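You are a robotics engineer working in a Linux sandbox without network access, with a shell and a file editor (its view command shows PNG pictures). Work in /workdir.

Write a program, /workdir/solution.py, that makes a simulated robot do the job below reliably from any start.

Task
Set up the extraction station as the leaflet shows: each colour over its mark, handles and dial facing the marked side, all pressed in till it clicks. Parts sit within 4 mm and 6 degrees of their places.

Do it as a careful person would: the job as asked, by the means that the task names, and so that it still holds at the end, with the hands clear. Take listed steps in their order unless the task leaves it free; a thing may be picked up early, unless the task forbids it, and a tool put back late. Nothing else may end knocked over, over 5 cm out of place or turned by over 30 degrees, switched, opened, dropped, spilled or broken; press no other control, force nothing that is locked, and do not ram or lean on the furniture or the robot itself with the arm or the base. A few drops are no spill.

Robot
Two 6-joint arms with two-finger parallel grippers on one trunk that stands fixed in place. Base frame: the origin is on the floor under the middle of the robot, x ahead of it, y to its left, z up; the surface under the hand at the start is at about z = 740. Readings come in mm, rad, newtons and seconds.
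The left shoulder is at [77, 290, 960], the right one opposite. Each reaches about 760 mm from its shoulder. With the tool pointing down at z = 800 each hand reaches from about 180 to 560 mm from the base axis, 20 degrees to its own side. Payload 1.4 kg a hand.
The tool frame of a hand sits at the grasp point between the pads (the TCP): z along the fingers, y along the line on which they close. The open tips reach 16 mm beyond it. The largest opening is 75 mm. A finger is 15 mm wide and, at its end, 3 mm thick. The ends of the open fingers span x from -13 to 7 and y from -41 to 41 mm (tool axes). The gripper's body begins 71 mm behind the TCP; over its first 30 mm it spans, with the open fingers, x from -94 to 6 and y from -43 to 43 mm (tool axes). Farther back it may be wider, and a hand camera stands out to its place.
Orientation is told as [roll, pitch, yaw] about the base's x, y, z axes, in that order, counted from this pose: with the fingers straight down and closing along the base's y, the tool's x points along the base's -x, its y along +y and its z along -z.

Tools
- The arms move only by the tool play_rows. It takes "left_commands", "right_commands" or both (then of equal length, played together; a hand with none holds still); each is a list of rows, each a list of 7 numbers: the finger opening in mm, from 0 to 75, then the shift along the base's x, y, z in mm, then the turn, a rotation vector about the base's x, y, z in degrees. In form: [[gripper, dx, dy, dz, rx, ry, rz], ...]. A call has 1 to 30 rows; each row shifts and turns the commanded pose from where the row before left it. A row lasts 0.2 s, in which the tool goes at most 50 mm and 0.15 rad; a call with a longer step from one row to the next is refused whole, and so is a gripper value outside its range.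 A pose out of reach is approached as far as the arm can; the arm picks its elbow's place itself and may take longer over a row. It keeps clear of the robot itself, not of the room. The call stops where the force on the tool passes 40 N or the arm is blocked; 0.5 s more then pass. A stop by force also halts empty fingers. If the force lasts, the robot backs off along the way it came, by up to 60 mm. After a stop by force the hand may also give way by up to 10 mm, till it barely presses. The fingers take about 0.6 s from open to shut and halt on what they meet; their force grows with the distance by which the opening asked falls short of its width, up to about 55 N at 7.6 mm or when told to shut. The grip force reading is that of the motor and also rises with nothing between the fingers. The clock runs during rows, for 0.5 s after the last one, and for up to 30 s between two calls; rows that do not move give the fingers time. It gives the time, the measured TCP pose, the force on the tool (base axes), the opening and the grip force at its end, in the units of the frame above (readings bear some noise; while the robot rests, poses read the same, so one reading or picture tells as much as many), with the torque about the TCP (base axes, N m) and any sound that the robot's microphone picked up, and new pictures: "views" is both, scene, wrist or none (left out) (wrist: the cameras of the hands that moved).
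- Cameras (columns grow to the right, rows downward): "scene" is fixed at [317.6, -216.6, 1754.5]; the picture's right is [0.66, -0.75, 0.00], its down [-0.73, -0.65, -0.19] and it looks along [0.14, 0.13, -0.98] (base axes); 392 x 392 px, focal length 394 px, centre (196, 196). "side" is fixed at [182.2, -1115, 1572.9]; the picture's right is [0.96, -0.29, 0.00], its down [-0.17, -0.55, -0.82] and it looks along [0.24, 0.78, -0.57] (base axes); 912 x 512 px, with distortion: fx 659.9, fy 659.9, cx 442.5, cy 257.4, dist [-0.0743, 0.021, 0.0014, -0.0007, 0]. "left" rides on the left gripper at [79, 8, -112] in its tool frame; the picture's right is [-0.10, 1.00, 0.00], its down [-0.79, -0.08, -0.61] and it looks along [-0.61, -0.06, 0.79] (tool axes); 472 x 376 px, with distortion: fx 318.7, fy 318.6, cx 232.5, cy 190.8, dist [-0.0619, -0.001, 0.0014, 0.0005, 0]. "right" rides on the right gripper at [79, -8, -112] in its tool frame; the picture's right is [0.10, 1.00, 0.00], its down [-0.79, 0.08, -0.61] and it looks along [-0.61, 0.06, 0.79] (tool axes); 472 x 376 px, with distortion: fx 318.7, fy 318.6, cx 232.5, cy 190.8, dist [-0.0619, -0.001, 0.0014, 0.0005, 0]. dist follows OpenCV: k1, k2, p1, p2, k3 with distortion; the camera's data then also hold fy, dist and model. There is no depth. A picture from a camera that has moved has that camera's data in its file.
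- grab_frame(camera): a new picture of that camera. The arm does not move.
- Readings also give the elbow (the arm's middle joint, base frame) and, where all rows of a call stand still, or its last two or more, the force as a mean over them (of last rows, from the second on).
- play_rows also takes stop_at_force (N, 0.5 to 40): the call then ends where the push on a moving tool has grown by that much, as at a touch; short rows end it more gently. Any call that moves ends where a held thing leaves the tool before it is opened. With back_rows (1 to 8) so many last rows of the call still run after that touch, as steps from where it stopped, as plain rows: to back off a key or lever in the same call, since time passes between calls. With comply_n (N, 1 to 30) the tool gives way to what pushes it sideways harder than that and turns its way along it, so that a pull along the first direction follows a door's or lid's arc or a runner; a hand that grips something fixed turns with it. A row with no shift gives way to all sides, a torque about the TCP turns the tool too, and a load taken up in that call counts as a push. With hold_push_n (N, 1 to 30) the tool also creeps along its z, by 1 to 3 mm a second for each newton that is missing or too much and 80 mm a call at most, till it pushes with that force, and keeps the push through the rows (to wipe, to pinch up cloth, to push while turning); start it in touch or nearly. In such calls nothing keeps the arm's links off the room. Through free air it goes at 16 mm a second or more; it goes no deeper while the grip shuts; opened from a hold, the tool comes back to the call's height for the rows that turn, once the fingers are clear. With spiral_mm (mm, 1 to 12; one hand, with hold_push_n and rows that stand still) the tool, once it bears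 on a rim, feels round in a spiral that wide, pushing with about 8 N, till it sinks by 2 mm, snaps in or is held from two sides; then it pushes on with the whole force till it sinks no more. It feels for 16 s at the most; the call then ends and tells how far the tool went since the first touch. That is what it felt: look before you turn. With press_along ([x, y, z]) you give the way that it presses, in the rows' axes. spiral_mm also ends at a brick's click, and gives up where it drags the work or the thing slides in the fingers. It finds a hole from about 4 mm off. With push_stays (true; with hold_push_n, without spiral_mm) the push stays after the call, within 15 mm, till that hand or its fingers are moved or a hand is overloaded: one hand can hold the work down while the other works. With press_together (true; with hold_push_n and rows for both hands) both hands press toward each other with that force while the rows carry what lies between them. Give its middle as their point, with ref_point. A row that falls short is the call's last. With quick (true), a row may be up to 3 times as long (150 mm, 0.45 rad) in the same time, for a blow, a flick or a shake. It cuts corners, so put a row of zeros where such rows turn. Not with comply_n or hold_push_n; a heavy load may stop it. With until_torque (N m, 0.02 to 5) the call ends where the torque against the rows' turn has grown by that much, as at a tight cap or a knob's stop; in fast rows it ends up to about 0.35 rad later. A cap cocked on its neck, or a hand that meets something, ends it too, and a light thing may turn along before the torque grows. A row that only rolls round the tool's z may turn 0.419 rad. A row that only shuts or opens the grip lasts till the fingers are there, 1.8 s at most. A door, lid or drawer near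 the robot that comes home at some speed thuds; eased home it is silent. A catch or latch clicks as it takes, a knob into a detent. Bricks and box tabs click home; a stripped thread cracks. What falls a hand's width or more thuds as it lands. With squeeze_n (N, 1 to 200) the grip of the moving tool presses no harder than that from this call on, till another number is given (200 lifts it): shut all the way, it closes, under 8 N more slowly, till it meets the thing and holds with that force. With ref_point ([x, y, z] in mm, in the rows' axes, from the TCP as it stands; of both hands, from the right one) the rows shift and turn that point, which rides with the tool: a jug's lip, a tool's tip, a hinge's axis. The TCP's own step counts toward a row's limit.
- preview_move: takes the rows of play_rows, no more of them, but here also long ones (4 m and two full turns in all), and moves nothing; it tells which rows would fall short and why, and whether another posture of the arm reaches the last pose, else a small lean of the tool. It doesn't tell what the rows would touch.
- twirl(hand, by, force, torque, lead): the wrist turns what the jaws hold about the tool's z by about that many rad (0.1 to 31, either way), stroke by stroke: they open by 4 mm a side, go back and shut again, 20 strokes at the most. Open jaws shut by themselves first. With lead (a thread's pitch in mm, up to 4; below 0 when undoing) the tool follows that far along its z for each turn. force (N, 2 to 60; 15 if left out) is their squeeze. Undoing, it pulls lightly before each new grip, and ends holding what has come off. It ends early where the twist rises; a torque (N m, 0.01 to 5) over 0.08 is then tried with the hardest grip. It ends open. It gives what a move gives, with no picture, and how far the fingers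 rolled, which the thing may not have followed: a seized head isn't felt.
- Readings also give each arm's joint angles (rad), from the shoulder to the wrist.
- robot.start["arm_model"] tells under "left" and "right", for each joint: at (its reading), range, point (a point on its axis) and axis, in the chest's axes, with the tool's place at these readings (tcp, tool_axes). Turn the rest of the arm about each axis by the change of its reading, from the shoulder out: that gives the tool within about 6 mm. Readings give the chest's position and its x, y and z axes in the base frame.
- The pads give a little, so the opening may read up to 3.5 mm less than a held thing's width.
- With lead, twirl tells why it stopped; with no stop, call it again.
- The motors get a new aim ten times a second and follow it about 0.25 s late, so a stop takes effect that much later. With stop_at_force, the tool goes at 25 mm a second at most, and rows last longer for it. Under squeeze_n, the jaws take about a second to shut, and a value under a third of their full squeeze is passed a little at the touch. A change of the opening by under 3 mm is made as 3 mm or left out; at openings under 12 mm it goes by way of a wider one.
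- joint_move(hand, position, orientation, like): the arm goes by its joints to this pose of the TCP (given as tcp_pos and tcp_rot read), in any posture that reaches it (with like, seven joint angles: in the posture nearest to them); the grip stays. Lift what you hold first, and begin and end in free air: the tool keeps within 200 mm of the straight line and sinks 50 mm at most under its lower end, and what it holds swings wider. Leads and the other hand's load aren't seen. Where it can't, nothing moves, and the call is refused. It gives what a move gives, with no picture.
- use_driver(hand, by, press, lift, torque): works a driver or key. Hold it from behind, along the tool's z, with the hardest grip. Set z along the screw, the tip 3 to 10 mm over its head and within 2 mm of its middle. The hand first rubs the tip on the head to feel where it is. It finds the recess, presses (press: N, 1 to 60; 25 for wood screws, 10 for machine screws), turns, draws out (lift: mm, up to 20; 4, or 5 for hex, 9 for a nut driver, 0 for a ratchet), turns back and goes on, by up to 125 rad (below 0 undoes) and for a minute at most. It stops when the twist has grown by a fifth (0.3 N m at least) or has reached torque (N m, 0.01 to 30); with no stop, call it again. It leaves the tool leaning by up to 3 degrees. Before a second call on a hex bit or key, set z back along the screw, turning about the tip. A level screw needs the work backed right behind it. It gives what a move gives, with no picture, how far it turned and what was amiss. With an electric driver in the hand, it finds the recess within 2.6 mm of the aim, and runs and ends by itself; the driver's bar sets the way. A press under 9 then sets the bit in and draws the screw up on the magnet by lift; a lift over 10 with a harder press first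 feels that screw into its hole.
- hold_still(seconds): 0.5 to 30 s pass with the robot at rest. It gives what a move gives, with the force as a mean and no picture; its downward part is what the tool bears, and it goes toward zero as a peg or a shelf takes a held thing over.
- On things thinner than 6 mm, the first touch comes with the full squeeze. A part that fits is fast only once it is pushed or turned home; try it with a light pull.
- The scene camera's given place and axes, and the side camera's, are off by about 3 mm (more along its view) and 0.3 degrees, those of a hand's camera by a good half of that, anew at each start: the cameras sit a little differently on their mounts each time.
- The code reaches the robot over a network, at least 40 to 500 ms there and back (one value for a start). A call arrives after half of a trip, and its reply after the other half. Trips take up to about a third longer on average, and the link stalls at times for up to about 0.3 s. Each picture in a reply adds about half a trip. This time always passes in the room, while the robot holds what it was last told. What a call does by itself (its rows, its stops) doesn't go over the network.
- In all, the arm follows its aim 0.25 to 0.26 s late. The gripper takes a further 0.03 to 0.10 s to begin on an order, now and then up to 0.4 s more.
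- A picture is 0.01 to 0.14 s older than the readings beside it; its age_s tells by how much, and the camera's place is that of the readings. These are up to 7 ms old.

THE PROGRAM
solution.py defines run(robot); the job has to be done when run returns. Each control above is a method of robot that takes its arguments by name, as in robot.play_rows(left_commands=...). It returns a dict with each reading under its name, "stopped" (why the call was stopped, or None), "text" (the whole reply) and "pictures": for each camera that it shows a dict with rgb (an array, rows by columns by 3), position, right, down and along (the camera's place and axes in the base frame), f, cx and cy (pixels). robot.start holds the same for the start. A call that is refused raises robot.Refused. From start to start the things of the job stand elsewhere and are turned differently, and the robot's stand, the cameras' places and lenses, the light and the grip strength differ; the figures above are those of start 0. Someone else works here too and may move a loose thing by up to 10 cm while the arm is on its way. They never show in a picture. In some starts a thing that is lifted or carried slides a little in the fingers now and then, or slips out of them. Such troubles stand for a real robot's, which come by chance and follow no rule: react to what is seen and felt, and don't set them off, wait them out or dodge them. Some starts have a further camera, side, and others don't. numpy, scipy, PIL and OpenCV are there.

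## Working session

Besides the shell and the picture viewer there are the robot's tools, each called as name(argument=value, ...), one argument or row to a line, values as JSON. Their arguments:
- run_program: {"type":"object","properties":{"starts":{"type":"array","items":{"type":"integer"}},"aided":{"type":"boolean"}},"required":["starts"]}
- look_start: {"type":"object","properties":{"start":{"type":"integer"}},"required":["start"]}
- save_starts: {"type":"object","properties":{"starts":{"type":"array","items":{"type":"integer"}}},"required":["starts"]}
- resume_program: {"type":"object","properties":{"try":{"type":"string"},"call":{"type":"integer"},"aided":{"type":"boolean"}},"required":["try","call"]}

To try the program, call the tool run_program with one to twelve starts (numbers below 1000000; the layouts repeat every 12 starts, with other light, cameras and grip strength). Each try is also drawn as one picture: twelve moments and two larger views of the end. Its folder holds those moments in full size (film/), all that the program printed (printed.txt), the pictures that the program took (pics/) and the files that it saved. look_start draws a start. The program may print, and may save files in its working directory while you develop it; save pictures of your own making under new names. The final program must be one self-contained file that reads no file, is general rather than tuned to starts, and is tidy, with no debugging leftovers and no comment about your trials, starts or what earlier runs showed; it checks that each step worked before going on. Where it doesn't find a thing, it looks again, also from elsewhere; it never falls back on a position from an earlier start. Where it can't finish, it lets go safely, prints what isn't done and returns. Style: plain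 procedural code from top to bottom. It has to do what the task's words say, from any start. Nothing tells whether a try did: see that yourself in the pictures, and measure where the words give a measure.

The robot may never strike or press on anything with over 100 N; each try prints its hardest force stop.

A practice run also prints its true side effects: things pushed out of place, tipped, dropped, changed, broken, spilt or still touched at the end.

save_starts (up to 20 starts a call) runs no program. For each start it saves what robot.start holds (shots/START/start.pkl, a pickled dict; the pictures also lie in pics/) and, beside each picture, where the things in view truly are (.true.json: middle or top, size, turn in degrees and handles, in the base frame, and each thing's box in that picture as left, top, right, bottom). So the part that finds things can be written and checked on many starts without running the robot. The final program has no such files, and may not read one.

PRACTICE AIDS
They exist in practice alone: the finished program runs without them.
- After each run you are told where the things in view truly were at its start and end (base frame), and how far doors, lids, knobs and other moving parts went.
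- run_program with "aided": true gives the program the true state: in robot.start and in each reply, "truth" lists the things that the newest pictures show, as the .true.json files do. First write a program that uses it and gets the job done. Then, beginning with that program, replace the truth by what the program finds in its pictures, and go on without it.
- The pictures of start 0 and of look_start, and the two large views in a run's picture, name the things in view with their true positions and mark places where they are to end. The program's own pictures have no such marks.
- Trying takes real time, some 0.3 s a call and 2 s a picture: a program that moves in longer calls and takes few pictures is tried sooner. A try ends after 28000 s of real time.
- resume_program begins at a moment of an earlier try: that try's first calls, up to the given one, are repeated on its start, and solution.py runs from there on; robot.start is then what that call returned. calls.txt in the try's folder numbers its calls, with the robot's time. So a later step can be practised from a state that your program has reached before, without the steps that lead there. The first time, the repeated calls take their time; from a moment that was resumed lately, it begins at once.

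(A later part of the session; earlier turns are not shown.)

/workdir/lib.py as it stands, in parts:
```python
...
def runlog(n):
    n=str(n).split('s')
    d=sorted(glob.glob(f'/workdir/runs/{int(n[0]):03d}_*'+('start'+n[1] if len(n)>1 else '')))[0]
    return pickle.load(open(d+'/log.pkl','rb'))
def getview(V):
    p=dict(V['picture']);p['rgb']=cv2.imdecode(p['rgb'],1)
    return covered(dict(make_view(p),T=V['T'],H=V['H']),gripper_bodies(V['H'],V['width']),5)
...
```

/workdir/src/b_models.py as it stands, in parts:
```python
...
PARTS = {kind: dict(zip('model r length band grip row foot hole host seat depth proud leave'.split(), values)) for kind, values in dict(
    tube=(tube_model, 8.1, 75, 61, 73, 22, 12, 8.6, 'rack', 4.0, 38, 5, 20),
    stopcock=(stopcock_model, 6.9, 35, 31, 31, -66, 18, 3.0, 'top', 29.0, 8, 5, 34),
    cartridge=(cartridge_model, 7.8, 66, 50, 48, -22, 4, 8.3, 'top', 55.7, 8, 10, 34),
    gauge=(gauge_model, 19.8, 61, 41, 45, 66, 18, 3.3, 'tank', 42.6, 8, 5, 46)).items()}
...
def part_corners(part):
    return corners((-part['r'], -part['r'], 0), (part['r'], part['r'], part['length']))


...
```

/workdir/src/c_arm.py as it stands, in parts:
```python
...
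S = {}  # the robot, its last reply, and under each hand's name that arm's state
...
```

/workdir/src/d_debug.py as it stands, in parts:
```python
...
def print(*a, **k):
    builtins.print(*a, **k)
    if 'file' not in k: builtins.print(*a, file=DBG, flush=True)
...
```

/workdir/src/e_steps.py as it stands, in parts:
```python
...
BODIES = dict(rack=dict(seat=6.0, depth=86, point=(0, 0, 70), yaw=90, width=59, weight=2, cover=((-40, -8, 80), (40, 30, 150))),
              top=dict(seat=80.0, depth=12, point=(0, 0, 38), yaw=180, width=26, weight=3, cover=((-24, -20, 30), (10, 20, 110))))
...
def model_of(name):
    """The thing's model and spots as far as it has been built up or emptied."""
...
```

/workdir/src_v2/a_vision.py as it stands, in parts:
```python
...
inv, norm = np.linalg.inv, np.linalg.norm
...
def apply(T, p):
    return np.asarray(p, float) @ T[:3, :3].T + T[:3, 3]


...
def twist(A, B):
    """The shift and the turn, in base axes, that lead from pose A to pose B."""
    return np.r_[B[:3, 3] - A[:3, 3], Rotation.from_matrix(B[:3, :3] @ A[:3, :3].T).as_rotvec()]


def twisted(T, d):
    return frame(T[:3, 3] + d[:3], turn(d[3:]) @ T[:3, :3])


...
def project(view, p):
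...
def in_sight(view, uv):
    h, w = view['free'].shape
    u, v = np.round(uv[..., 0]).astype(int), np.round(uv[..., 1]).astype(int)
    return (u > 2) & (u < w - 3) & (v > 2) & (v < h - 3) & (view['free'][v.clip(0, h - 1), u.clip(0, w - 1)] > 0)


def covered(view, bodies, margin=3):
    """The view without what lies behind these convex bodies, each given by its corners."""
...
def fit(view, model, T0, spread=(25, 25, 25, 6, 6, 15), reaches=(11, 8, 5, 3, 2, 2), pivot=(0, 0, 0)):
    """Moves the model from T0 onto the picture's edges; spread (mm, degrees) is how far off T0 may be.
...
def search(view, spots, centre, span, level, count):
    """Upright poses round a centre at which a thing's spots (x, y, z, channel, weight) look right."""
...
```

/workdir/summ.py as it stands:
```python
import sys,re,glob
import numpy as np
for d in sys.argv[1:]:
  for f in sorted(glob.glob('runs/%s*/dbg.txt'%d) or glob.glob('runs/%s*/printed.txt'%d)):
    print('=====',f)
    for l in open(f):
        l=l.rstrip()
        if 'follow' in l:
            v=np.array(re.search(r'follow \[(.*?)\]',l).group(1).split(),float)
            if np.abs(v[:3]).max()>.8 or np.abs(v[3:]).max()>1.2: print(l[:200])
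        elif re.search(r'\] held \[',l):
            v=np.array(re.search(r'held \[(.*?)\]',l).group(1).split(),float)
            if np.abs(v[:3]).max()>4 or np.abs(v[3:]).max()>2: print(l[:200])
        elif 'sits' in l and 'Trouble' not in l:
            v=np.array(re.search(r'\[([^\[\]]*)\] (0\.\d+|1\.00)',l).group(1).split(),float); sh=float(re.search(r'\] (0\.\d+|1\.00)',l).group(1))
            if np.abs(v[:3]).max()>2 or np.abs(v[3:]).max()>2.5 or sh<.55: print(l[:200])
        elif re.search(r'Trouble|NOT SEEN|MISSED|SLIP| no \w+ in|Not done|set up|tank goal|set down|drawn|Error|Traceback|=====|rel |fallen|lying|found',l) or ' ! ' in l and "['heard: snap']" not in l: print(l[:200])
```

View /workdir/v/a.png

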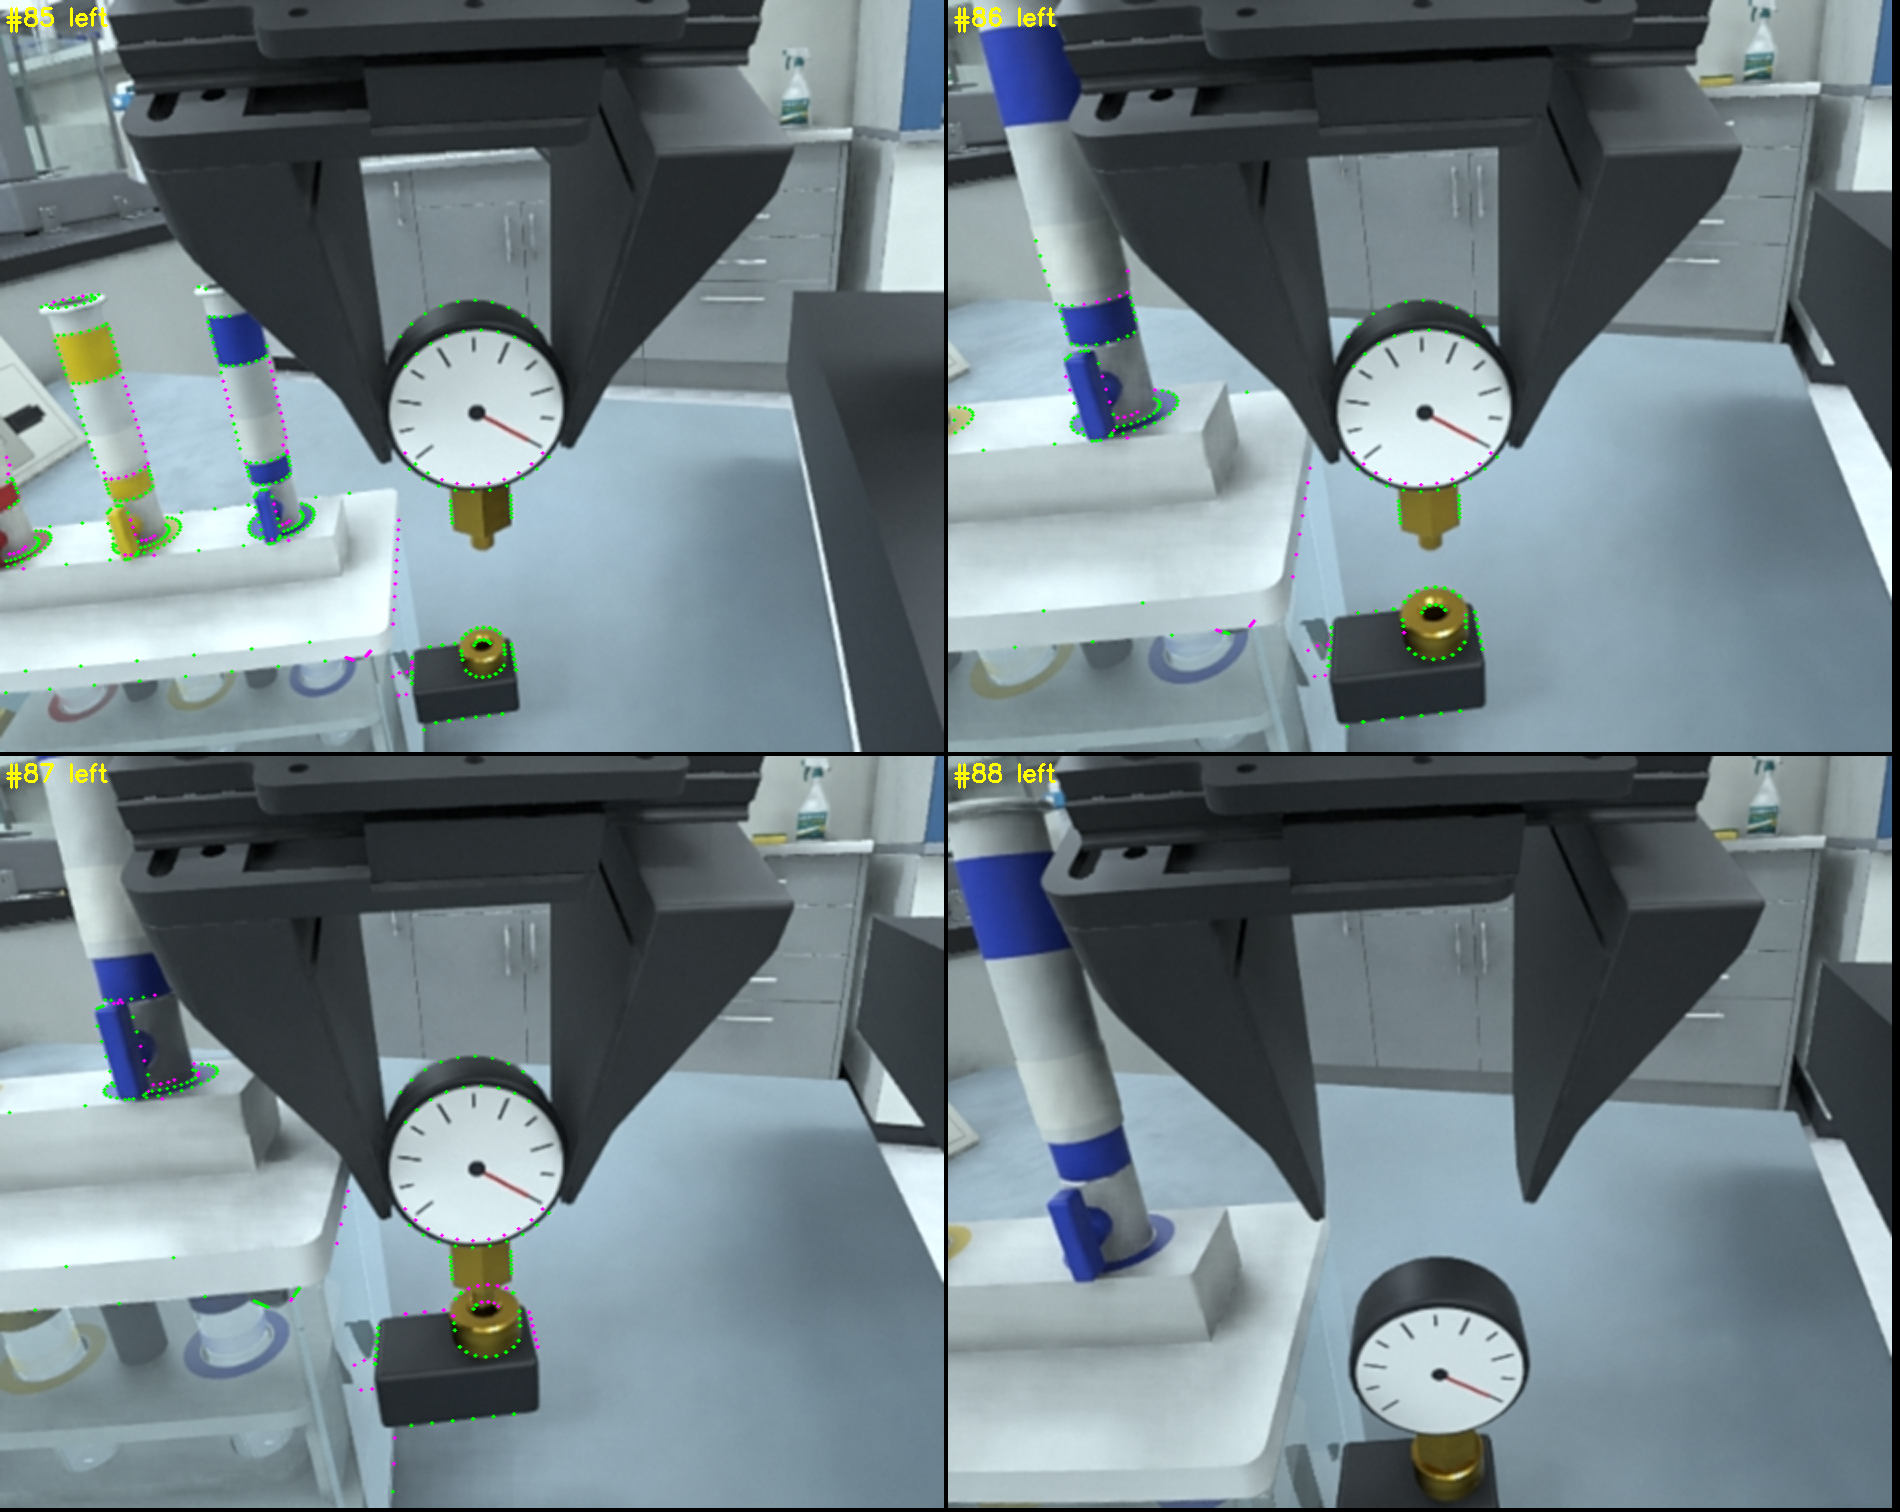

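```bash
cd /workdir && f=runs/022_start19/printed.txt; grep -n -B7 -A6 "out of reach" $f | grep -v follow | cut -c1-330 | head -50; echo; grep -B8 -A8 "no rack in #13" $f | cut -c1-200
```

```text
217-[140 311s]   see #57 ('stopcock', 2) [329.  -60.9 902.9] rpy [   1.3   -0.6 -154.6] 0.69 17
219-[140 311s]   see #57 top [ 397.5 -109.4  822.6] rpy [  -0.2   -2.3 -154.3] 1.00 201
220-[141 313s]   see #58 ('stopcock', 2) [ 357.8 -127.8  878.3] rpy [  -0.6   -0.3 -154.9] 0.69 17
222-[141 313s]   see #58 top [ 406.2 -118.6  837. ] rpy [   2.     0.5 -154.1] 0.99 202
223-[141 313s]   hover off [ 1.4 -6.7  0.1 -1.3 -1.3  0.8]
224:[142 315s]    ! None ["left hand out of reach, approached as far as the arm can: row 1 (row 1: the arm can't take that pose from this posture; short by 16.0 mm and 0.035 rad)"]
225-Trouble with the blue stopcock: the left hand fell short.
226:[145 319s]    ! None ["left hand out of reach, approached as far as the arm can: row 3 (row 3: the arm can't take that pose from this posture; short by 5.0 mm and 0.017 rad)"]
227-Trouble in backing off: the left hand fell short.
228-[148 323s]   see #59 ('stopcock', 2) [327.  -72.9 896.8] rpy [  -7.7    0.1 -154. ] 0.68 17
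230-[148 323s]   see #59 top [385.8 -88.8 804.9] rpy [  -5.2   -1.2 -154.1] 1.00 213
231-[149 326s]   see #60 ('stopcock', 2) [ 347.6 -119.9  870.7] rpy [   0.9    0.3 -153.5] 0.58 14
--
411-[250 528s]   entry [-2.9 -0.5  6.8 -0.1 -0.2  0.3] [([404.0, -104.0, 917.0], -156.0, 1)]
412-[251 529s]   push 5 [-3.4 -0.4  5.3  0.2  0.   0.4] [([404.0, -104.0, 917.0], -155.0, 0)]  [-0.5, 2.0, 6.2]
413-[252 531s]   push 10 [-2.9 -0.5  3.7  0.8  0.5  0.5] [([404.0, -104.0, 917.0], -155.0, 0)]  [-1.4, 2.8, 12.1]
414-[253 532s]   push 13 [-2.3  0.1  2.6  1.1  0.8  0.5] [([404.0, -104.0, 917.0], -155.0, 0)]  [-5.5, 6.3, 13.9]
415-[254 534s]   push 16 [-2.4 -0.1  1.4  1.3  0.8  0.6] [([404.0, -104.0, 917.0], -155.0, 0)]  [-0.9, 0.5, 20.7]
416-[255 535s]   push 19 [-3.4  0.1 -1.4  1.8  1.2  0.6] [([404.0, -105.0, 917.0], -155.0, 1)]  [-4.6, 4.2, 23.2]
417-[256 536s]   push 22 [-3.1  0.2 -7.6  2.4  1.9  0.6] [([404.0, -105.0, 917.0], -155.0, 1)]  [-4.3, 4.4, 26.7]
418:[258 542s]    ! None ["left hand out of reach, approached as far as the arm can: row 1 (row 1: the arm can't take that pose from this posture; short by 36.0 mm and 0.087 rad)"]
419-Trouble with the yellow cartridge: the left hand fell short.
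420-[263 550s]   see #91 ('cartridge', 1) [525.6 101.5 888.1] rpy [ -0.1   0.7 -90.2] 0.72 22
422-[263 550s]   see #91 stand [551.6 101.2 741.8] rpy [  2.4   0.8 -90.4] 0.84 122
423-[264 553s]   see #92 ('cartridge', 1) [522.6 100.6 783.1] rpy [ -0.9   1.3 -90.1] 0.84 26

[27 61s] settle right [ 2.6  1.4  1.4  0.2 -0.1  0.1] bias [ 0.9 -0.2  0.6 -0.2  0.2  0.2]
[27 61s]   see #11 tank [ 407.  -108.7  742.1] rpy [   0.1   -0.  -155.3] 0.85 185
[27 61s]   see #11 rack [ 405.6 -125.4  849.4] rpy [   2.6   -0.1 -153.4] 0.61 180
[27 61s] rel [  8.3  14.9 107.3] [ 2.5 -0.1  1.9] [([405.0, -120.0, 887.0], -155.0, 3)] [([399.0, -106.0, 786.0], -157.0, 0)]
[27 61s]   see #12 rack [ 405.9 -111.8  851.1] rpy [   2.5   -0.1 -155.5] 1.00 224
[27 61s] held [-0. -0.  0.  0. -0. -0.]
[28 64s] settle right [-0.8  0.  -2.5 -0.4  0.3 -0.2] bias [ 0.3 -0.2 -1.4 -0.5  0.4  0.1]
[28 64s]   see #13 tank [ 406.6 -107.9  741.9] rpy [  -0.    -0.  -155.3] 0.84 182
[28 64s]   no rack in #13
Trouble with the rack: the rack cannot be made out at the tank.
[35 80s] set down rack [([438.0, -367.0, 780.0], -95.0, 0)]
[37 82s]   see #14 tank [ 405.  -109.7  743.2] rpy [   0.1   -0.1 -155.2] 0.85 184
[37 82s]   no rack in #14
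[38 86s]   see #15 rack [ 442.7 -374.4  739.5] rpy [  1.4  -2.8 -95.7] 0.97 271
[38 86s] approach rack pitch 0.00 off [ 0.2  3.5 -0.4 -3.  -1.4  0.3]
[39 88s] settle right [-1.2 -0.4  1.9  0.1 -0.5 -0.2] bias [-0.7 -0.5  0.1 -0.4  0.1 -0.1]
[40 89s]   at grasp [0.7 1.4 1.2]
```

```bash
cd /workdir && sed -n 1,45p runs/022_start8/printed.txt | cut -c1-200
```

```text
[3 4s]   see #0 stand [488.7  75.1 745.6] rpy [   1.4   -1.2 -105.3] 0.90 510
[3 4s] tube [(np.float32(1.2496033), (2, 1, 0)), (np.float32(3.0), (2, 0, 1))]
[3 4s] stopcock [(np.float32(1.1766973), (0, 2, 1)), (np.float32(3.0), (1, 2, 0))]
[3 4s] cartridge [(np.float32(1.2353282), (2, 0, 1)), (np.float32(3.0), (2, 1, 0))]
[3 4s]   see #1 rack [ 432.1 -351.5  738.7] rpy [  0.8  -0.3 -89.3] 0.97 261
[3 4s]   see #2 tank [ 572.1 -125.1  738.1] rpy [  0.1   0.4 -65.6] 0.91 158
[3 4s]   no top in #3
[4 9s]   no top in #4
[5 12s]   see #5 top [ 648.3 -391.6  739.3] rpy [  0.6  -0.8 -78.2] 0.94 184
[7 17s]   see #6 tank [ 570.3 -122.4  739.4] rpy [ -0.    0.8 -65.5] 0.91 179
[7 17s] approach tank pitch 25.00 off [-1.1  2.   0.9  0.7  0.4 -0.3]
[8 20s] settle right [-0.  -0.2  0.5 -0.2  0.   0.2] bias [-0.  -0.2  0.4 -0.1  0.   0.2]
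[9 21s]   at grasp [0.6 0.6 0.7]
[10 23s] grip tank 6.00 [([575.0, -135.0, 786.0], -66.0, 0)]
[10 23s] tank goal [ 405. -105.] lift 105
[11 30s]    ! stopped in row 29 (right hand): the held thing left the tool; the commanded pose is now the measured one ['stopped in row 29 (right hand): the held thing left the tool; the commanded pos
[12 32s] SLIP at [ 334.4 -132.9  929.6] [([396.0, -127.0, 786.0], -168.0, 0)]
[13 32s]    ! stopped (right hand): the held thing left the tool; the commanded pose is now the measured one ['stopped (right hand): the held thing left the tool; the commanded pose is now the measure
Trouble with the rack: it slipped out of the right hand.
[17 41s]   no tank in #7
[18 46s]   no tank in #8
[19 50s]   no tank in #9
[20 54s]   no tank in #10
[21 57s]   see #11 tank [ 397.8 -125.3  732.1] rpy [   0.    -0.6 -168.3] 0.66 132
[21 57s] approach tank pitch 25.00 off [  11.5  240.2 -100.6  -25.   -30.7  -75.9]
[22 63s]   see #12 tank [ 403.8 -117.2  738.4] rpy [  -0.6    0.1 -167.6] 0.83 157
[22 63s] approach tank pitch 10.00 off [1.5 4.5 6.1 0.5 0.3 0.6]
[23 65s] settle right [ 1.8  0.5  2.6  0.4 -0.3  0. ] bias [ 1.4  0.2  2.5  0.2 -0.2  0.2]
[24 67s]   at grasp [-0.4  1.2  0.3]
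[25 68s] grip tank 6.00 [([396.0, -127.0, 786.0], -168.0, 0)]
[25 68s] tank goal [ 405. -105.] lift 30
[31 80s] set down tank [([392.0, -118.0, 786.0], -158.0, 0)]
[33 85s]   see #13 tank [ 398.  -127.4  747.1] rpy [   0.8    0.6 -159.1] 0.85 185
[33 85s]   no rack in #13
[34 88s]   see #14 rack [ 427.8 -355.4  736.3] rpy [  0.2  -1.1 -89.2] 0.97 273
[34 88s] approach rack pitch 0.00 off [-3.7  0.3 -2.2 -1.1  0.1 -0. ]
[35 90s] settle right [ 0.5  0.8 -0.7 -0.3 -0.1  0.1] bias [ 1.8  0.9  1.9 -0.  -0.3  0.3]
[36 92s]   at grasp [-1.  -2.3  0.9]
[37 94s] grip rack 58.90 [([428.0, -351.0, 780.0], -89.0, 0)]
[39 99s]   see #15 rack [ 398.5 -121.5  872.9] rpy [  -0.6    1.  -158.5] 1.00 227
[39 99s] held [ 1.1  1.2 -1.4 -0.   0.6 -0.3]
[40 102s] settle right [-2.1 -2.3 -1.9 -0.3  0.4 -0. ] bias [ 0.1 -1.   0.4 -0.3  0.   0.3]
[41 103s] settle right [ 0.6 -0.2  2.4 -0.  -0.  -0.1] bias [ 0.6 -1.2  2.4 -0.3  0.   0.2]
[41 103s]   see #16 tank [ 395.3 -125.2  744.1] rpy [  -0.1   -0.  -159.2] 0.86 188
[41 103s]   see #16 rack [ 389.5 -140.5  858.7] rpy [   0.7   -0.1 -160.5] 0.63 186
```

```bash
cd /workdir && cat > an12.py <<'EOF'
from lib import *
L,V=runlog(sys.argv[1])
for i in map(int,sys.argv[3:]):
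    l=L[i-1];r=l['reply'];h=sys.argv[2]
    print(i,l['name'],r[h+'_tcp_pos'],np.degrees(r[h+'_tcp_rot']),r[h+'_joint angles'],'aim',l['state'][h]['aim'][:3,3], 'other',r['right_tcp_pos' if h=='left' else 'left_tcp_pos'])
    a=l['args'].get(h+'_commands')
    if a: print('    rows',len(a),np.array(a[0]),np.array(a[-1]))
print(S['left']['model']['range'])
EOF
OMP_NUM_THREADS=1 python3 an12.py 22s19 left 139 140 141 142 143 144 145 146 147 148 256 257 258; sed -n 205,222p runs/022_start19/printed.txt | cut -c1-160
```

```text
139 play_rows [476.9, 96.5, 869.2] [ -3.6 -16.1   1.7] [0.438, 0.693, 0.0, 1.321, 0.848, 1.639, 0.449] aim [476.3  92.4 881.2] other [300.1, -379.3, 952.8]
    rows 7 [ 0.   6.7 -4.9 19.3 -1.  -1.6  0.3] [ 0.  -0.4  0.2 17.5 -0.   0.   0. ]
140 play_rows [329.6, -60.8, 932.2] [ -1.2 -18.7 -65.7] [0.916, 0.581, 0.0, 1.255, 0.991, 1.478, -0.22] aim [327.5 -63.7 929.9] other [299.9, -379.3, 952.8]
    rows 13 [ 0.   1.5 -0.3 19.4 -0.   0.   0.2] [  0.  -14.8 -15.5  -0.    0.1  -0.4  -6.6]
141 play_rows [360.3, -131.4, 909.9] [ -2.6 -17.8 -65. ] [0.946, 1.094, 0.0, 0.431, 1.318, 1.47, -0.182] aim [ 355.8 -131.6  905. ] other [299.8, -379.3, 952.8]
    rows 6 [ 0.  -6.  -7.7  2.2  0.4  2.6  0.9] [  0.    5.5  -8.  -13.1  -0.   -0.    0. ]
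142 play_rows [363.1, -131.4, 918.2] [ -2.7 -18.4 -64.6] [0.941, 1.145, 0.0, 0.295, 1.393, 1.466, -0.18] aim [ 359.8 -141.7  915.9] other [299.8, -379.3, 952.8]
    rows 5 [ 0.  11.7 -2.7 23.7 -2.5 -0.8  1.2] [ 0.  -1.4 -0.8 -5.1  0.1 -0.1  0.1]
143 hold_still [363.2, -131.4, 918.3] [ -2.8 -18.5 -64.6] [0.941, 1.145, 0.0, 0.295, 1.393, 1.466, -0.18] aim [ 363.1 -131.4  918.2] other [299.7, -379.3, 952.8]
144 joint_move [359.3, -126.4, 903.9] [ -3.2 -15.7 -64.5] [0.941, 1.201, 0.0, 0.239, 1.442, 1.466, -0.18] aim [ 363.1 -131.4  918.2] other [299.7, -379.3, 952.8]
145 play_rows [361.1, -127.9, 922.6] [ -2.8 -18.  -64.6] [0.939, 1.124, 0.0, 0.319, 1.398, 1.464, -0.18] aim [ 359.8 -129.   940. ] other [299.1, -379.5, 952.8]
    rows 4 [ 0.  -3.4  2.4 -0.9  1.8  1.2 -0.2] [ 0.  -0.   0.   7.5  0.  -0.   0. ]
146 hold_still [361.3, -128.2, 925.4] [ -2.7 -18.3 -64.7] [0.939, 1.124, 0.0, 0.307, 1.403, 1.464, -0.18] aim [ 361.1 -127.9  922.6] other [299.1, -379.5, 952.8]
147 joint_move [361.3, -129.5, 927.3] [ -2.6 -18.8 -64.7] [0.941, 1.112, 0.0, 0.325, 1.391, 1.464, -0.18] aim [ 361.1 -127.9  922.6] other [299.0, -379.5, 952.7]
148 play_rows [329.1, -77.5, 928.2] [ -2.1 -19.  -64.2] [0.934, 0.637, 0.0, 1.183, 1.002, 1.475, -0.176] aim [328.7 -77.2 934.9] other [298.9, -379.6, 952.7]
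    rows 4 [ 0.  -5.7  4.9 10.3 -0.9 -0.7 -0. ] [ 0.  -5.1 -3.  -0.1 -0.  -1.   1.3]
256 play_rows [398.3, -111.9, 922.5] [ -3.6 -25.4 -62.1] [0.85, 0.881, 0.0, 0.808, 1.033, 1.41, -0.213] aim [368.5 -64.4 809.3] other [297.6, -379.4, 953.2]
    rows 3 [ 0.  -1.7  2.3 -6.1  0.8  0.6  0. ] [ 0.  -1.7  2.3 -6.1  0.8  0.6  0. ]
257 play_rows [431.5, -158.8, 1035.0] [  1.2 -45.  -65.1] [0.855, 0.942, 0.0, 0.365, 1.065, 1.393, -0.201] aim [ 399.9 -112.2  915.9] other [297.6, -379.5, 953.2]
    rows 16 [ 0.   2.  -3.   6.7 -0.9 -0.7 -0. ] [ 0.   2.  -3.   6.7 -0.9 -0.7 -0. ]
258 play_rows [431.9, -159.6, 1042.9] [  1.6 -46.  -65.4] [0.855, 0.946, 0.0, 0.335, 1.073, 1.395, -0.201] aim [ 406.3 -105.2  942.2] other [297.6, -379.5, 953.2]
    rows 19 [  0.   12.6 -13.3  40.5  -5.3  -4.4  -0.2] [ 0.  -1.9  2.8 -4.9  0.8  0.6 -0. ]
[[-2.58309, 3.01942], [-1.53589, 2.05949], [0.0, 0.0], [0.03491, 3.05433], [-1.53589, 1.53589], [0.03491, 3.10669], [-2.05949, 2.05949]]
[134 295s]   see #54 tank [ 402.3 -101.1  738.8] rpy [  -0.3   -0.2 -154.4] 0.75 149
[134 295s]   see #54 top [ 404.1 -101.4  818.3] rpy [  -1.4   -1.  -154.6] 0.86 259
[134 295s] rel [-1.2  0.6 79.5] [-1.1 -0.8 -0.2] [([407.0, -102.0, 838.0], -156.0, 0)] [([399.0, -106.0, 786.0], -157.0, 0)]
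[134 295s] ===== top calls so far 189
[135 299s]   see #55 stand [542.6 100.5 741.4] rpy [  0.3   1.2 -89.9] 0.89 379
[135 299s] approach stand pitch 15.00 off [-3.6  1.8 -5.3  1.7  0.1 -0.2]
[136 302s] settle left [-0.6 -0.6 -4.8  0.7  0.4 -0. ] bias [-0.2 -1.6  2.3 -0.1 -0.1 -0.1]
[137 303s]   at grasp [ 0.2  0.3 -0.1]
[138 305s] grip blue stopcock 12.70 [([470.0, 104.0, 776.0], -92.0, 1)]
[138 305s]   see #56 stand [540.5  96.4 740.6] rpy [  0.1   0.1 -90.4] 0.86 184
[138 305s]   see #56 ('stopcock', 2) [474.3  97.2 758.4] rpy [ -0.1   0.5 -88.2] 0.80 20
[138 305s]   held [ 0.   0.6 -1.2  0.  -0.7 -1.3] middle -0.01 -1.87
[140 311s]   see #57 ('stopcock', 2) [329.  -60.9 902.9] rpy [   1.3   -0.6 -154.6] 0.69 17
[140 311s]    follow [ 0.2  0.7  0.1  1.1 -0.4  0.2] 12.70 [([334.0, -47.0, 916.0], -158.0, 1)]
[140 311s]   see #57 top [ 397.5 -109.4  822.6] rpy [  -0.2   -2.3 -154.3] 1.00 201
[141 313s]   see #58 ('stopcock', 2) [ 357.8 -127.8  878.3] rpy [  -0.6   -0.3 -154.9] 0.69 17
[141 313s]    follow [ 0.3 -0.2 -0.1 -0.4 -0.5 -0.7] 12.70 [([357.0, -106.0, 875.0], -158.0, 4)]
[141 313s]   see #58 top [ 406.2 -118.6  837. ] rpy [   2.     0.5 -154.1] 0.99 202
```

```bash
cd /workdir && cat > an13.py <<'EOF'
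from lib import *
L,V=runlog('22s19')
for i in (255,256,257): print(i, L[i-1]['reply']['stopped'], L[i-1]['reply']['text'].replace('\n',' | ')[:420], L[i-1]['state']['left']['aim'][:3,3])
EOF
OMP_NUM_THREADS=1 python3 an13.py; for f in runs/022_start*/printed.txt; do awk '/===== red_stopcock/{p=1} /===== red_cartridge/{p=0} p&&/entry|push/' $f | python3 -c "
import sys,re
out=''
for l in sys.stdin:
    v=re.search(r'(entry|push \d+) \[(.*?)\] \[\(\[(.*?)\]',l)
    if not v: continue
    d=[float(x) for x in v.group(2).split()];z=v.group(3).split(',')[2]
    if v.group(1)=='entry': out+='\n xy %.1f z %.1f/%d:'%((d[0]**2+d[1]**2)**.5,d[2],float(z))
    else: out+=' %s:%.1f/%d'%(v.group(1)[5:],d[2],float(z))
print(out,end='')"; done
```

```text
255 None time_s: 534.9 | left_tcp_pos: [398.0, -112.0, 928.7] | left_tcp_rot: [-0.057, -0.457, -1.087] | left_ft_force: [-4.6, 4.2, 23.2] | left_wrist_torque: [0.19, 0.05, -0.03] | left_width: 13.8 | left_grip_force: 53.2 | left_joint angles: [0.852, 0.864, 0.0, 0.817, 1.026, 1.41, -0.215] | left_elbow: [205.1, 134.0, 1132.0] | right_tcp_pos: [297.6, -379.4, 953.2] | right_tcp_rot: [0.035, -0.037, 0.004] | right_ft_force: [0. [373.7 -71.4 827.5]
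256 None time_s: 536.2 | left_tcp_pos: [398.3, -111.9, 922.5] | left_tcp_rot: [-0.063, -0.443, -1.084] | left_ft_force: [-4.3, 4.4, 26.7] | left_wrist_torque: [0.24, 0.06, -0.01] | left_width: 13.8 | left_grip_force: 52.6 | left_joint angles: [0.85, 0.881, 0.0, 0.808, 1.033, 1.41, -0.213] | left_elbow: [207.1, 132.1, 1128.1] | right_tcp_pos: [297.6, -379.4, 953.2] | right_tcp_rot: [0.035, -0.037, 0.004] | right_ft_force: [1.0 [368.5 -64.4 809.3]
257 None time_s: 540.7 | left_tcp_pos: [431.5, -158.8, 1035.0] | left_tcp_rot: [0.021, -0.786, -1.136] | left_ft_force: [-4.2, 4.1, -1.6] | left_wrist_torque: [-0.03, -0.06, -0.01] | left_width: 13.8 | left_grip_force: 53.0 | left_joint angles: [0.855, 0.942, 0.0, 0.365, 1.065, 1.393, -0.201] | left_elbow: [213.0, 124.0, 1115.2] | right_tcp_pos: [297.6, -379.5, 953.2] | right_tcp_rot: [0.035, -0.037, 0.004] | right_ft_force:  [ 399.9 -112.2  915.9]

 xy 0.4 z 7.2/916: 5:5.9/915 10:3.8/914 13:2.6/913 16:-2.1/909
 xy 0.2 z 7.2/916: 5:5.5/915 10:3.4/915 13:1.5/913 16:-3.3/909
 xy 0.2 z 6.7/916: 5:5.2/916 10:2.9/915 13:0.4/913 16:-4.2/909
 xy 0.1 z 7.0/916: 5:5.5/915 10:3.4/915 13:1.5/913 16:-3.4/909
 xy 0.6 z 6.8/916: 5:5.7/916 10:3.2/915 13:1.0/913 16:-4.1/909
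 xy 0.4 z 6.4/916: 5:4.8/916 10:1.5/914 13:-4.0/909
 xy 2.1 z 7.0/915: 5:5.7/915 10:3.5/914 13:1.4/913 16:-3.2/909
 xy 0.6 z 7.4/916: 5:5.9/915 10:3.3/914 13:1.5/913 16:-2.9/909
 xy 0.5 z 6.7/916: 5:5.1/915 10:3.1/915 13:0.6/913 16:-4.2/909
 xy 0.4 z 5.8/916: 5:4.8/915 10:2.1/914 13:0.8/913 16:-2.7/909
 xy 0.6 z 7.1/916: 5:5.4/915 10:3.2/914 13:-2.1/909
 xy 0.5 z 6.9/916: 5:5.4/916 10:3.1/915 13:0.7/913 16:-3.9/909
 xy 1.0 z 6.4/916: 5:5.6/916 10:4.0/915 13:2.1/913 16:-2.5/909
 xy 0.9 z 5.7/915: 5:4.5/915 10:-2.1/909
 xy 1.0 z 5.9/915: 5:4.5/915 10:-1.8/909
 xy 1.0 z 6.5/916: 5:4.5/916 10:1.7/914 13:-0.3/913 16:-5.2/909
 xy 1.0 z 7.0/916: 5:5.3/915 10:3.3/915 13:0.8/913 16:-4.4/909
 xy 0.3 z 6.6/917: 5:4.3/915 10:1.9/915 13:-0.7/913 16:-6.0/909
 xy 0.6 z 8.0/917: 5:5.8/916 10:3.0/915 13:-0.0/913 16:-5.1/909
 xy 0.5 z 7.0/916: 5:4.8/915 10:1.7/913 13:-3.8/909
 xy 0.0 z 7.0/916: 5:4.7/915 10:2.0/915 13:-4.7/909
 xy 0.4 z 6.9/916: 5:5.7/916 10:3.2/915 13:0.8/913 16:-4.1/909
 xy 0.9 z 7.7/916: 5:5.8/916 10:3.0/915 13:0.6/913 16:-4.6/909
 xy 0.3 z 7.4/917: 5:5.7/916 10:3.0/915 13:0.1/913 16:-5.3/909
 xy 0.7 z 7.3/916: 5:5.9/916 10:3.2/915 13:0.8/913 16:-4.3/909
 xy 0.3 z 6.4/916: 5:4.5/915 10:2.0/914 13:-0.5/913 16:-5.6/909
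 xy 1.1 z 7.5/916: 5:5.0/915 10:1.4/913 13:-4.4/909
 xy 0.5 z 6.9/916: 5:4.8/916 10:2.2/915 13:-0.4/913 16:-5.5/909
 xy 2.9 z 6.8/917: 5:5.3/917 10:3.7/917 13:2.6/917 16:1.4/917 19:-1.4/917 22:-7.6/917
 xy 1.5 z -0.6/790: 3:-1.0/777 6:-1.6/777
 xy 0.2 z 7.1/916: 5:4.5/915 10:1.9/914 13:-0.2/913 16:-5.2/909
 xy 0.2 z 7.5/916: 5:5.2/915 10:1.6/913 13:-4.1/909
 xy 0.4 z 7.5/916: 5:5.0/915 10:2.9/915 13:0.0/913 16:-4.4/909
 xy 0.6 z 6.8/916: 5:5.0/916 10:1.8/914 13:-0.6/913 16:-6.0/909
 xy 2.5 z 5.1/915: 5:3.6/915 10:-0.7/913 13:-5.8/909
 xy 1.3 z 7.2/916: 5:4.9/915 10:3.4/915 13:0.9/913 16:-4.3/909
 xy 0.7 z 6.5/916: 5:3.7/915 10:-0.2/913 13:-4.8/909
 xy 0.4 z 5.8/915: 5:3.5/915 10:-0.1/913 13:-5.4/909
```

```bash
cd /workdir && cat > an14.py <<'EOF'
from lib import *
from collections import defaultdict
rng=np.random.default_rng(0)
good=defaultdict(list);bad=defaultdict(list)
for run in sys.argv[1:]:
    L,V=runlog(run)
    for i,w in enumerate(V):
        v=getview(w)
        for name,T,sh,met,stock,done in w.get('fits',[]):
            S.update(parts=[dict(p,**PARTS[p['kind']]) for p in stock],done=done)
            if not isinstance(name,str):
                held=[p for p in S['parts'] if p['at']=='hand']
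                if held: v=covered(v,[apply(T,part_corners(held[0]))])
                continue
            if name=='port': continue
            S['right']['load']=name if name in BODIES and T[2,3]>800 and name not in done else None
            key=(name,w['hand'],'held' if S['right']['load'] else '', 'top' in done and name=='tank')
            m=model_of(name)[0]
            good[key].append((sh,met))
            for k in range(3):
                T0=twisted(T,np.r_[rng.normal(0,14,3),rng.normal(0,.04,3)])
                T1,s1,m1=fit(v,m,T0)
                if .3<s1<.9: T1,s1,m1=fit(v,m,T1)
                P=m(apply(inv(T),v['T'][:3,3]))[0][:,:3];P=P[in_sight(v,project(v,apply(T,P)))].mean(0)
                e=norm(apply(T1,P)-apply(T,P));a=np.degrees(norm(twist(T,T1)[3:]))
                if e>4 or a>3: bad[key].append((s1,m1,e,a,sh,run,i))
for k in good:
    g=np.array(good[k]);print(k,len(g),'share pct 0,5,50',np.round(np.percentile(g[:,0],[0,5,50]),2).tolist(),'met',np.percentile(g[:,1],[0,5,50]).round())
    b=sorted(bad[k],reverse=True);print('     wrong',len(b),'of',3*len(g),[(round(float(x[0]),2),int(x[1]),round(float(x[2])),round(float(x[3])),round(float(x[4]),2),x[5],x[6]) for x in b[:5]])
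EOF
time OMP_NUM_THREADS=1 python3 an14.py 22s8 22s9 22s12 22s13 22s16 22s19
```

```text
('stand', 'left', '', False) 176 share pct 0,5,50 [0.62, 0.8, 0.91] met [ 49.  58. 200.]
     wrong 443 of 528 [(0.54, 26, 27, 8, 0.97, '22s16', 114), (0.43, 29, 37, 8, 0.97, '22s16', 124), (0.42, 25, 38, 9, 0.97, '22s16', 151), (0.36, 10, 41, 9, 0.98, '22s16', 117), (0.33, 16, 42, 10, 0.97, '22s16', 148)]
('rack', 'right', '', False) 14 share pct 0,5,50 [0.92, 0.93, 0.97] met [175. 227. 271.]
     wrong 33 of 42 [(0.34, 97, 8, 11, 0.97, '22s9', 1), (0.27, 74, 10, 12, 0.97, '22s19', 15), (0.25, 71, 13, 10, 0.97, '22s8', 1), (0.25, 63, 28, 14, 0.97, '22s19', 9), (0.19, 48, 30, 10, 0.94, '22s12', 1)]
('tank', 'right', '', False) 17 share pct 0,5,50 [0.66, 0.78, 0.86] met [ 94. 112. 158.]
     wrong 37 of 51 [(0.46, 94, 8, 9, 0.93, '22s9', 7), (0.32, 58, 26, 20, 0.89, '22s13', 2), (0.31, 52, 11, 4, 0.91, '22s9', 6), (0.28, 50, 9, 0, 0.82, '22s13', 6), (0.28, 26, 15, 6, 0.92, '22s9', 2)]
('top', 'right', '', False) 25 share pct 0,5,50 [0.93, 0.94, 1.0] met [185. 218. 264.]
     wrong 65 of 75 [(0.28, 74, 12, 6, 0.96, '22s13', 38), (0.28, 73, 46, 10, 1.0, '22s13', 39), (0.27, 73, 18, 6, 1.0, '22s9', 37), (0.22, 58, 34, 8, 0.98, '22s8', 41), (0.21, 58, 17, 1, 0.94, '22s9', 5)]
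('tank', 'left', '', False) 66 share pct 0,5,50 [0.71, 0.75, 0.83] met [149. 155. 166.]
     wrong 93 of 198 [(0.3, 60, 12, 9, 0.75, '22s19', 53), (0.29, 57, 10, 8, 0.81, '22s19', 50), (0.28, 54, 16, 7, 0.78, '22s9', 46), (0.27, 58, 10, 5, 0.85, '22s8', 13), (0.26, 51, 14, 7, 0.75, '22s19', 54)]
('rack', 'right', 'held', False) 16 share pct 0,5,50 [0.99, 0.99, 1.0] met [217. 217. 225.]
     wrong 34 of 48 [(0.4, 79, 11, 13, 1.0, '22s9', 10), (0.3, 65, 20, 10, 1.0, '22s19', 12), (0.21, 47, 32, 13, 1.0, '22s19', 18), (0.19, 31, 24, 2, 1.0, '22s16', 11), (0.16, 38, 19, 3, 1.0, '22s19', 16)]
('rack', 'left', 'held', False) 15 share pct 0,5,50 [0.61, 0.61, 0.65] met [178. 179. 190.]
     wrong 31 of 45 [(0.28, 82, 11, 5, 0.61, '22s9', 11), (0.25, 57, 22, 1, 0.79, '22s12', 12), (0.24, 55, 22, 9, 0.82, '22s13', 10), (0.23, 66, 13, 9, 0.87, '22s13', 12), (0.23, 67, 11, 6, 0.61, '22s9', 13)]
('rack', 'left', '', False) 83 share pct 0,5,50 [0.65, 0.75, 0.92] met [185. 200. 233.]
     wrong 197 of 249 [(0.44, 101, 8, 13, 0.9, '22s12', 26), (0.44, 80, 7, 10, 0.97, '22s16', 27), (0.27, 62, 26, 7, 0.97, '22s19', 29), (0.26, 66, 22, 10, 0.97, '22s8', 32), (0.26, 60, 27, 6, 0.98, '22s13', 21)]
('top', 'right', 'held', False) 13 share pct 0,5,50 [0.97, 0.98, 0.98] met [ 99. 100. 101.]
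     wrong 37 of 39 [(0.28, 17, 18, 3, 0.98, '22s13', 43), (0.2, 21, 19, 1, 0.98, '22s9', 43), (0.19, 17, 8, 2, 0.98, '22s8', 47), (0.19, 11, 22, 1, 0.97, '22s9', 41), (0.19, 19, 19, 6, 0.98, '22s13', 41)]
('top', 'left', 'held', False) 25 share pct 0,5,50 [0.72, 0.75, 0.86] met [154. 159. 185.]
     wrong 41 of 75 [(0.33, 74, 51, 7, 0.98, '22s16', 44), (0.28, 58, 14, 5, 0.78, '22s19', 50), (0.27, 60, 27, 15, 0.84, '22s8', 49), (0.25, 55, 14, 4, 0.76, '22s19', 52), (0.24, 40, 19, 4, 0.86, '22s19', 54)]
('top', 'left', '', False) 154 share pct 0,5,50 [0.74, 0.79, 0.88] met [184. 194. 237.]
     wrong 410 of 462 [(0.32, 73, 6, 10, 0.88, '22s19', 71), (0.28, 75, 19, 8, 0.93, '22s19', 72), (0.28, 70, 20, 6, 0.94, '22s8', 62), (0.26, 73, 9, 5, 0.92, '22s13', 62), (0.26, 69, 7, 11, 0.92, '22s13', 62)]
('tank', 'left', '', True) 31 share pct 0,5,50 [0.61, 0.62, 0.77] met [ 66.  71. 312.]
     wrong 77 of 93 [(0.31, 118, 17, 11, 0.85, '22s16', 101), (0.28, 114, 12, 10, 0.86, '22s16', 99), (0.27, 30, 5, 4, 0.66, '22s13', 102), (0.25, 100, 7, 5, 0.8, '22s13', 104), (0.23, 92, 9, 8, 0.77, '22s12', 85)]
real	3m12.163s
user	3m11.692s
sys	0m0.256s
```

```bash
cd /workdir && for f in runs/021_start6 runs/022_start12; do grep -B7 -A3 "SLIP" $f/printed.txt | cut -c1-170; echo ----; done; python3 summ.py 021 022 | grep -c follow;  python3 summ.py 021 022 | grep "follow\|held \[\|=====.*runs" | cut -c1-150 | head -60
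```

```text
----
[7 13s]   see #6 tank [ 527.  -141.5  736.9] rpy [   0.     0.4 -117.9] 0.89 161
[7 13s] approach tank pitch 10.00 off [-3.8  9.3  3.8  0.6 -0.2  0.1]
[8 15s] settle right [ 1.1 -1.   2.3  0.1 -0.2 -0. ] bias [ 0.9 -0.8  1.8  0.1 -0.1 -0. ]
[9 16s]   at grasp [ 0.1  1.5 -0.4]
[10 17s] grip tank 5.90 [([514.0, -146.0, 786.0], -114.0, 0)]
[10 17s] tank goal [405. -90.] lift 30
[11 21s]    ! stopped in row 14 (right hand): the held thing left the tool; the commanded pose is now the measured one ['stopped in row 14 (right hand): the held thing le
[12 22s] SLIP at [ 424.5 -155.4  862.7] [([485.0, -139.0, 786.0], -128.0, 0)]
Trouble with the rack: it slipped out of the right hand.
[17 30s]   see #7 tank [ 499.3 -134.6  736. ] rpy [  -0.2    0.2 -131.2] 0.81 165
[17 30s] approach tank pitch 10.00 off [-35.7  28.3  -2.1   0.3   0.1 -13. ]
----
21
===== runs/021_start4/printed.txt
[166 316s]    follow [ 0.2  0.9 -0.6  1.4 -0.3 -0.1] 12.80 [([422.0, -37.0, 907.0], -161.0, 6)]
[185 351s]    follow [ 0.5 -1.6  0.1 -1.6 -0.6  0.3] 13.00 [([342.0, -79.0, 941.0], -161.0, 2)]
[201 382s]    follow [ 0.  -2.   0.  -2.1 -0.1 -0. ] 13.50 [([375.0, -51.0, 926.0], -159.0, 2)]
[219 416s]    follow [ 0.9 -0.4 -0.1 -0.4 -1.   0.5] 13.00 [([420.0, -35.0, 926.0], -161.0, 2)]
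===== runs/021_start6/printed.txt
[40 98s] held [-3.4 -1.7  4.8  0.1 -0.2  0.1]
===== runs/021_start7/printed.txt
[159 327s]    follow [-0.  -0.8 -0.2 -1.4  0.  -0.2] 12.70 [([445.0, -77.0, 889.0], -158.0, 0)]
[176 360s]    follow [ 0.9 -0.2  0.  -0.2 -1.   0.2] 13.70 [([330.0, -58.0, 925.0], -161.0, 2)]
===== runs/022_start10/printed.txt
[211 430s]    follow [ 0.9 -0.9  0.2 -0.9 -1.1  0.6] 13.80 [([414.0, 3.0, 925.0], -158.0, 1)]
===== runs/022_start11/printed.txt
[115 231s]    follow [ 0.  -0.3 -0.3 -0.9 -0.1 -1.3] 12.50 [([352.0, -118.0, 889.0], -161.0, 2)]
[132 261s]    follow [ 0.  -0.7 -0.3 -1.4 -0.1 -0.4] 12.20 [([399.0, -98.0, 882.0], -159.0, 1)]
[175 341s]    follow [ 1.5 -0.1  0.1 -0.1 -1.8  0.5] 13.50 [([354.0, -121.0, 934.0], -158.0, 2)]
[192 373s]    follow [ 1.6 -0.3  0.2 -0.1 -1.8  0.2] 13.70 [([397.0, -104.0, 933.0], -159.0, 3)]
===== runs/022_start12/printed.txt
[87 163s]    follow [-0.3 10.5 -1.2  8.   0.2 -0.3] 14.60 [([408.0, -5.0, 894.0], -155.0, 2)]
[88 166s]    follow [ -0.2 -10.6   3.1  -7.9   0.1  -0.3] 14.60 [([439.0, -65.0, 845.0], -155.0, 8)]
[164 308s]    follow [ 0.5  1.2 -0.2  1.9 -1.   2.1] 12.90 [([407.0, -2.0, 915.0], -153.0, 3)]
===== runs/022_start13/printed.txt
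===== runs/022_start14/printed.txt
===== runs/022_start15/printed.txt
===== runs/022_start16/printed.txt
===== runs/022_start17/printed.txt
===== runs/022_start18/printed.txt
===== runs/022_start19/printed.txt
[148 323s]    follow [-0.1 -3.8 -0.4 -7.1  0.2 -0.1] 12.70 [([345.0, -79.0, 932.0], -157.0, 6)]
[161 348s]    follow [ 0.3  3.8  0.5  6.6 -0.5 -0.1] 12.70 [([365.0, -120.0, 899.0], -157.0, 7)]
[162 350s]    follow [-0.  -1.1 -0.1 -1.9  0.  -0.2] 12.70 [([362.0, -117.0, 885.0], -157.0, 1)]
[191 403s]    follow [ 0.1  0.7  0.1  1.3 -0.2  0.5] 12.70 [([379.0, -42.0, 914.0], -157.0, 2)]
===== runs/022_start8/printed.txt
[133 310s]    follow [-0.1  1.  -0.   1.6  0.2  0.1] 12.90 [([324.0, -56.0, 912.0], -159.0, 3)]
[141 325s]    follow [-0.4 -1.2  0.1 -2.   0.7 -2.5] 12.90 [([352.0, -127.0, 892.0], -162.0, 3)]
[248 558s]    follow [ 0.4  2.2 -0.5  3.  -0.5 -0. ] 38.60 [([293.0, -155.0, 824.0], -159.0, 4)]
===== runs/022_start9/printed.txt
```

```bash
cd /workdir && grep -n -B6 -A4 "left the tool\|slipped" runs/021_start6/printed.txt | grep -v "see #" | cut -c1-190 | head -50
```

```text
30-[25 63s] held [ 0. -0.  0.  0.  0.  0.]
31-[26 66s] settle right [-0.3 -0.  -0.8  0.2  0.1 -0.2] bias [ 0.4 -0.8 -1.5 -0.1  0.3  0. ]
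34-[26 66s] rel [ -0.4   2.7 100.4] [ 1.  -0.  -0.5] [([400.0, -103.0, 882.0], -158.0, 1)] [([391.0, -106.0, 786.0], -158.0, 0)]
35:[27 70s]    ! stopped in row 10 (right hand): the held thing left the tool; the commanded pose is now the measured one ['stopped in row 10 (right hand): the held thing left the tool; the 
36:Trouble with the rack: it slipped out of the right hand.
38-[33 81s]   no rack in #14
40-[34 84s] approach rack pitch 0.00 off [  75.   148.8 -101.9    5.7   10.4  -67.7]
--
173-[112 265s] approach top pitch 0.00 off [-2.9  7.9 -5.1  0.   0.1 -1.4]
174-[113 267s] settle right [ 1.2  0.5  1.4  0.2 -0.  -0.1] bias [ 0.8 -1.3  0.1 -0.1  0.  -0.1]
175-[114 269s]   at grasp [ 0.3 -1.1 -1.6]
176-[115 270s] grip top 25.80 [([481.0, -332.0, 759.0], -111.0, 0)]
177:[116 272s]    ! stopped in row 8 (right hand): the held thing left the tool; the commanded pose is now the measured one ['stopped in row 8 (right hand): the held thing left the tool; the
178:Trouble with the top: it slipped out of the right hand.
181-[122 285s] approach top pitch 0.00 off [ 2.8  2.5 -0.1 -0.2  0.3 -8.6]
```

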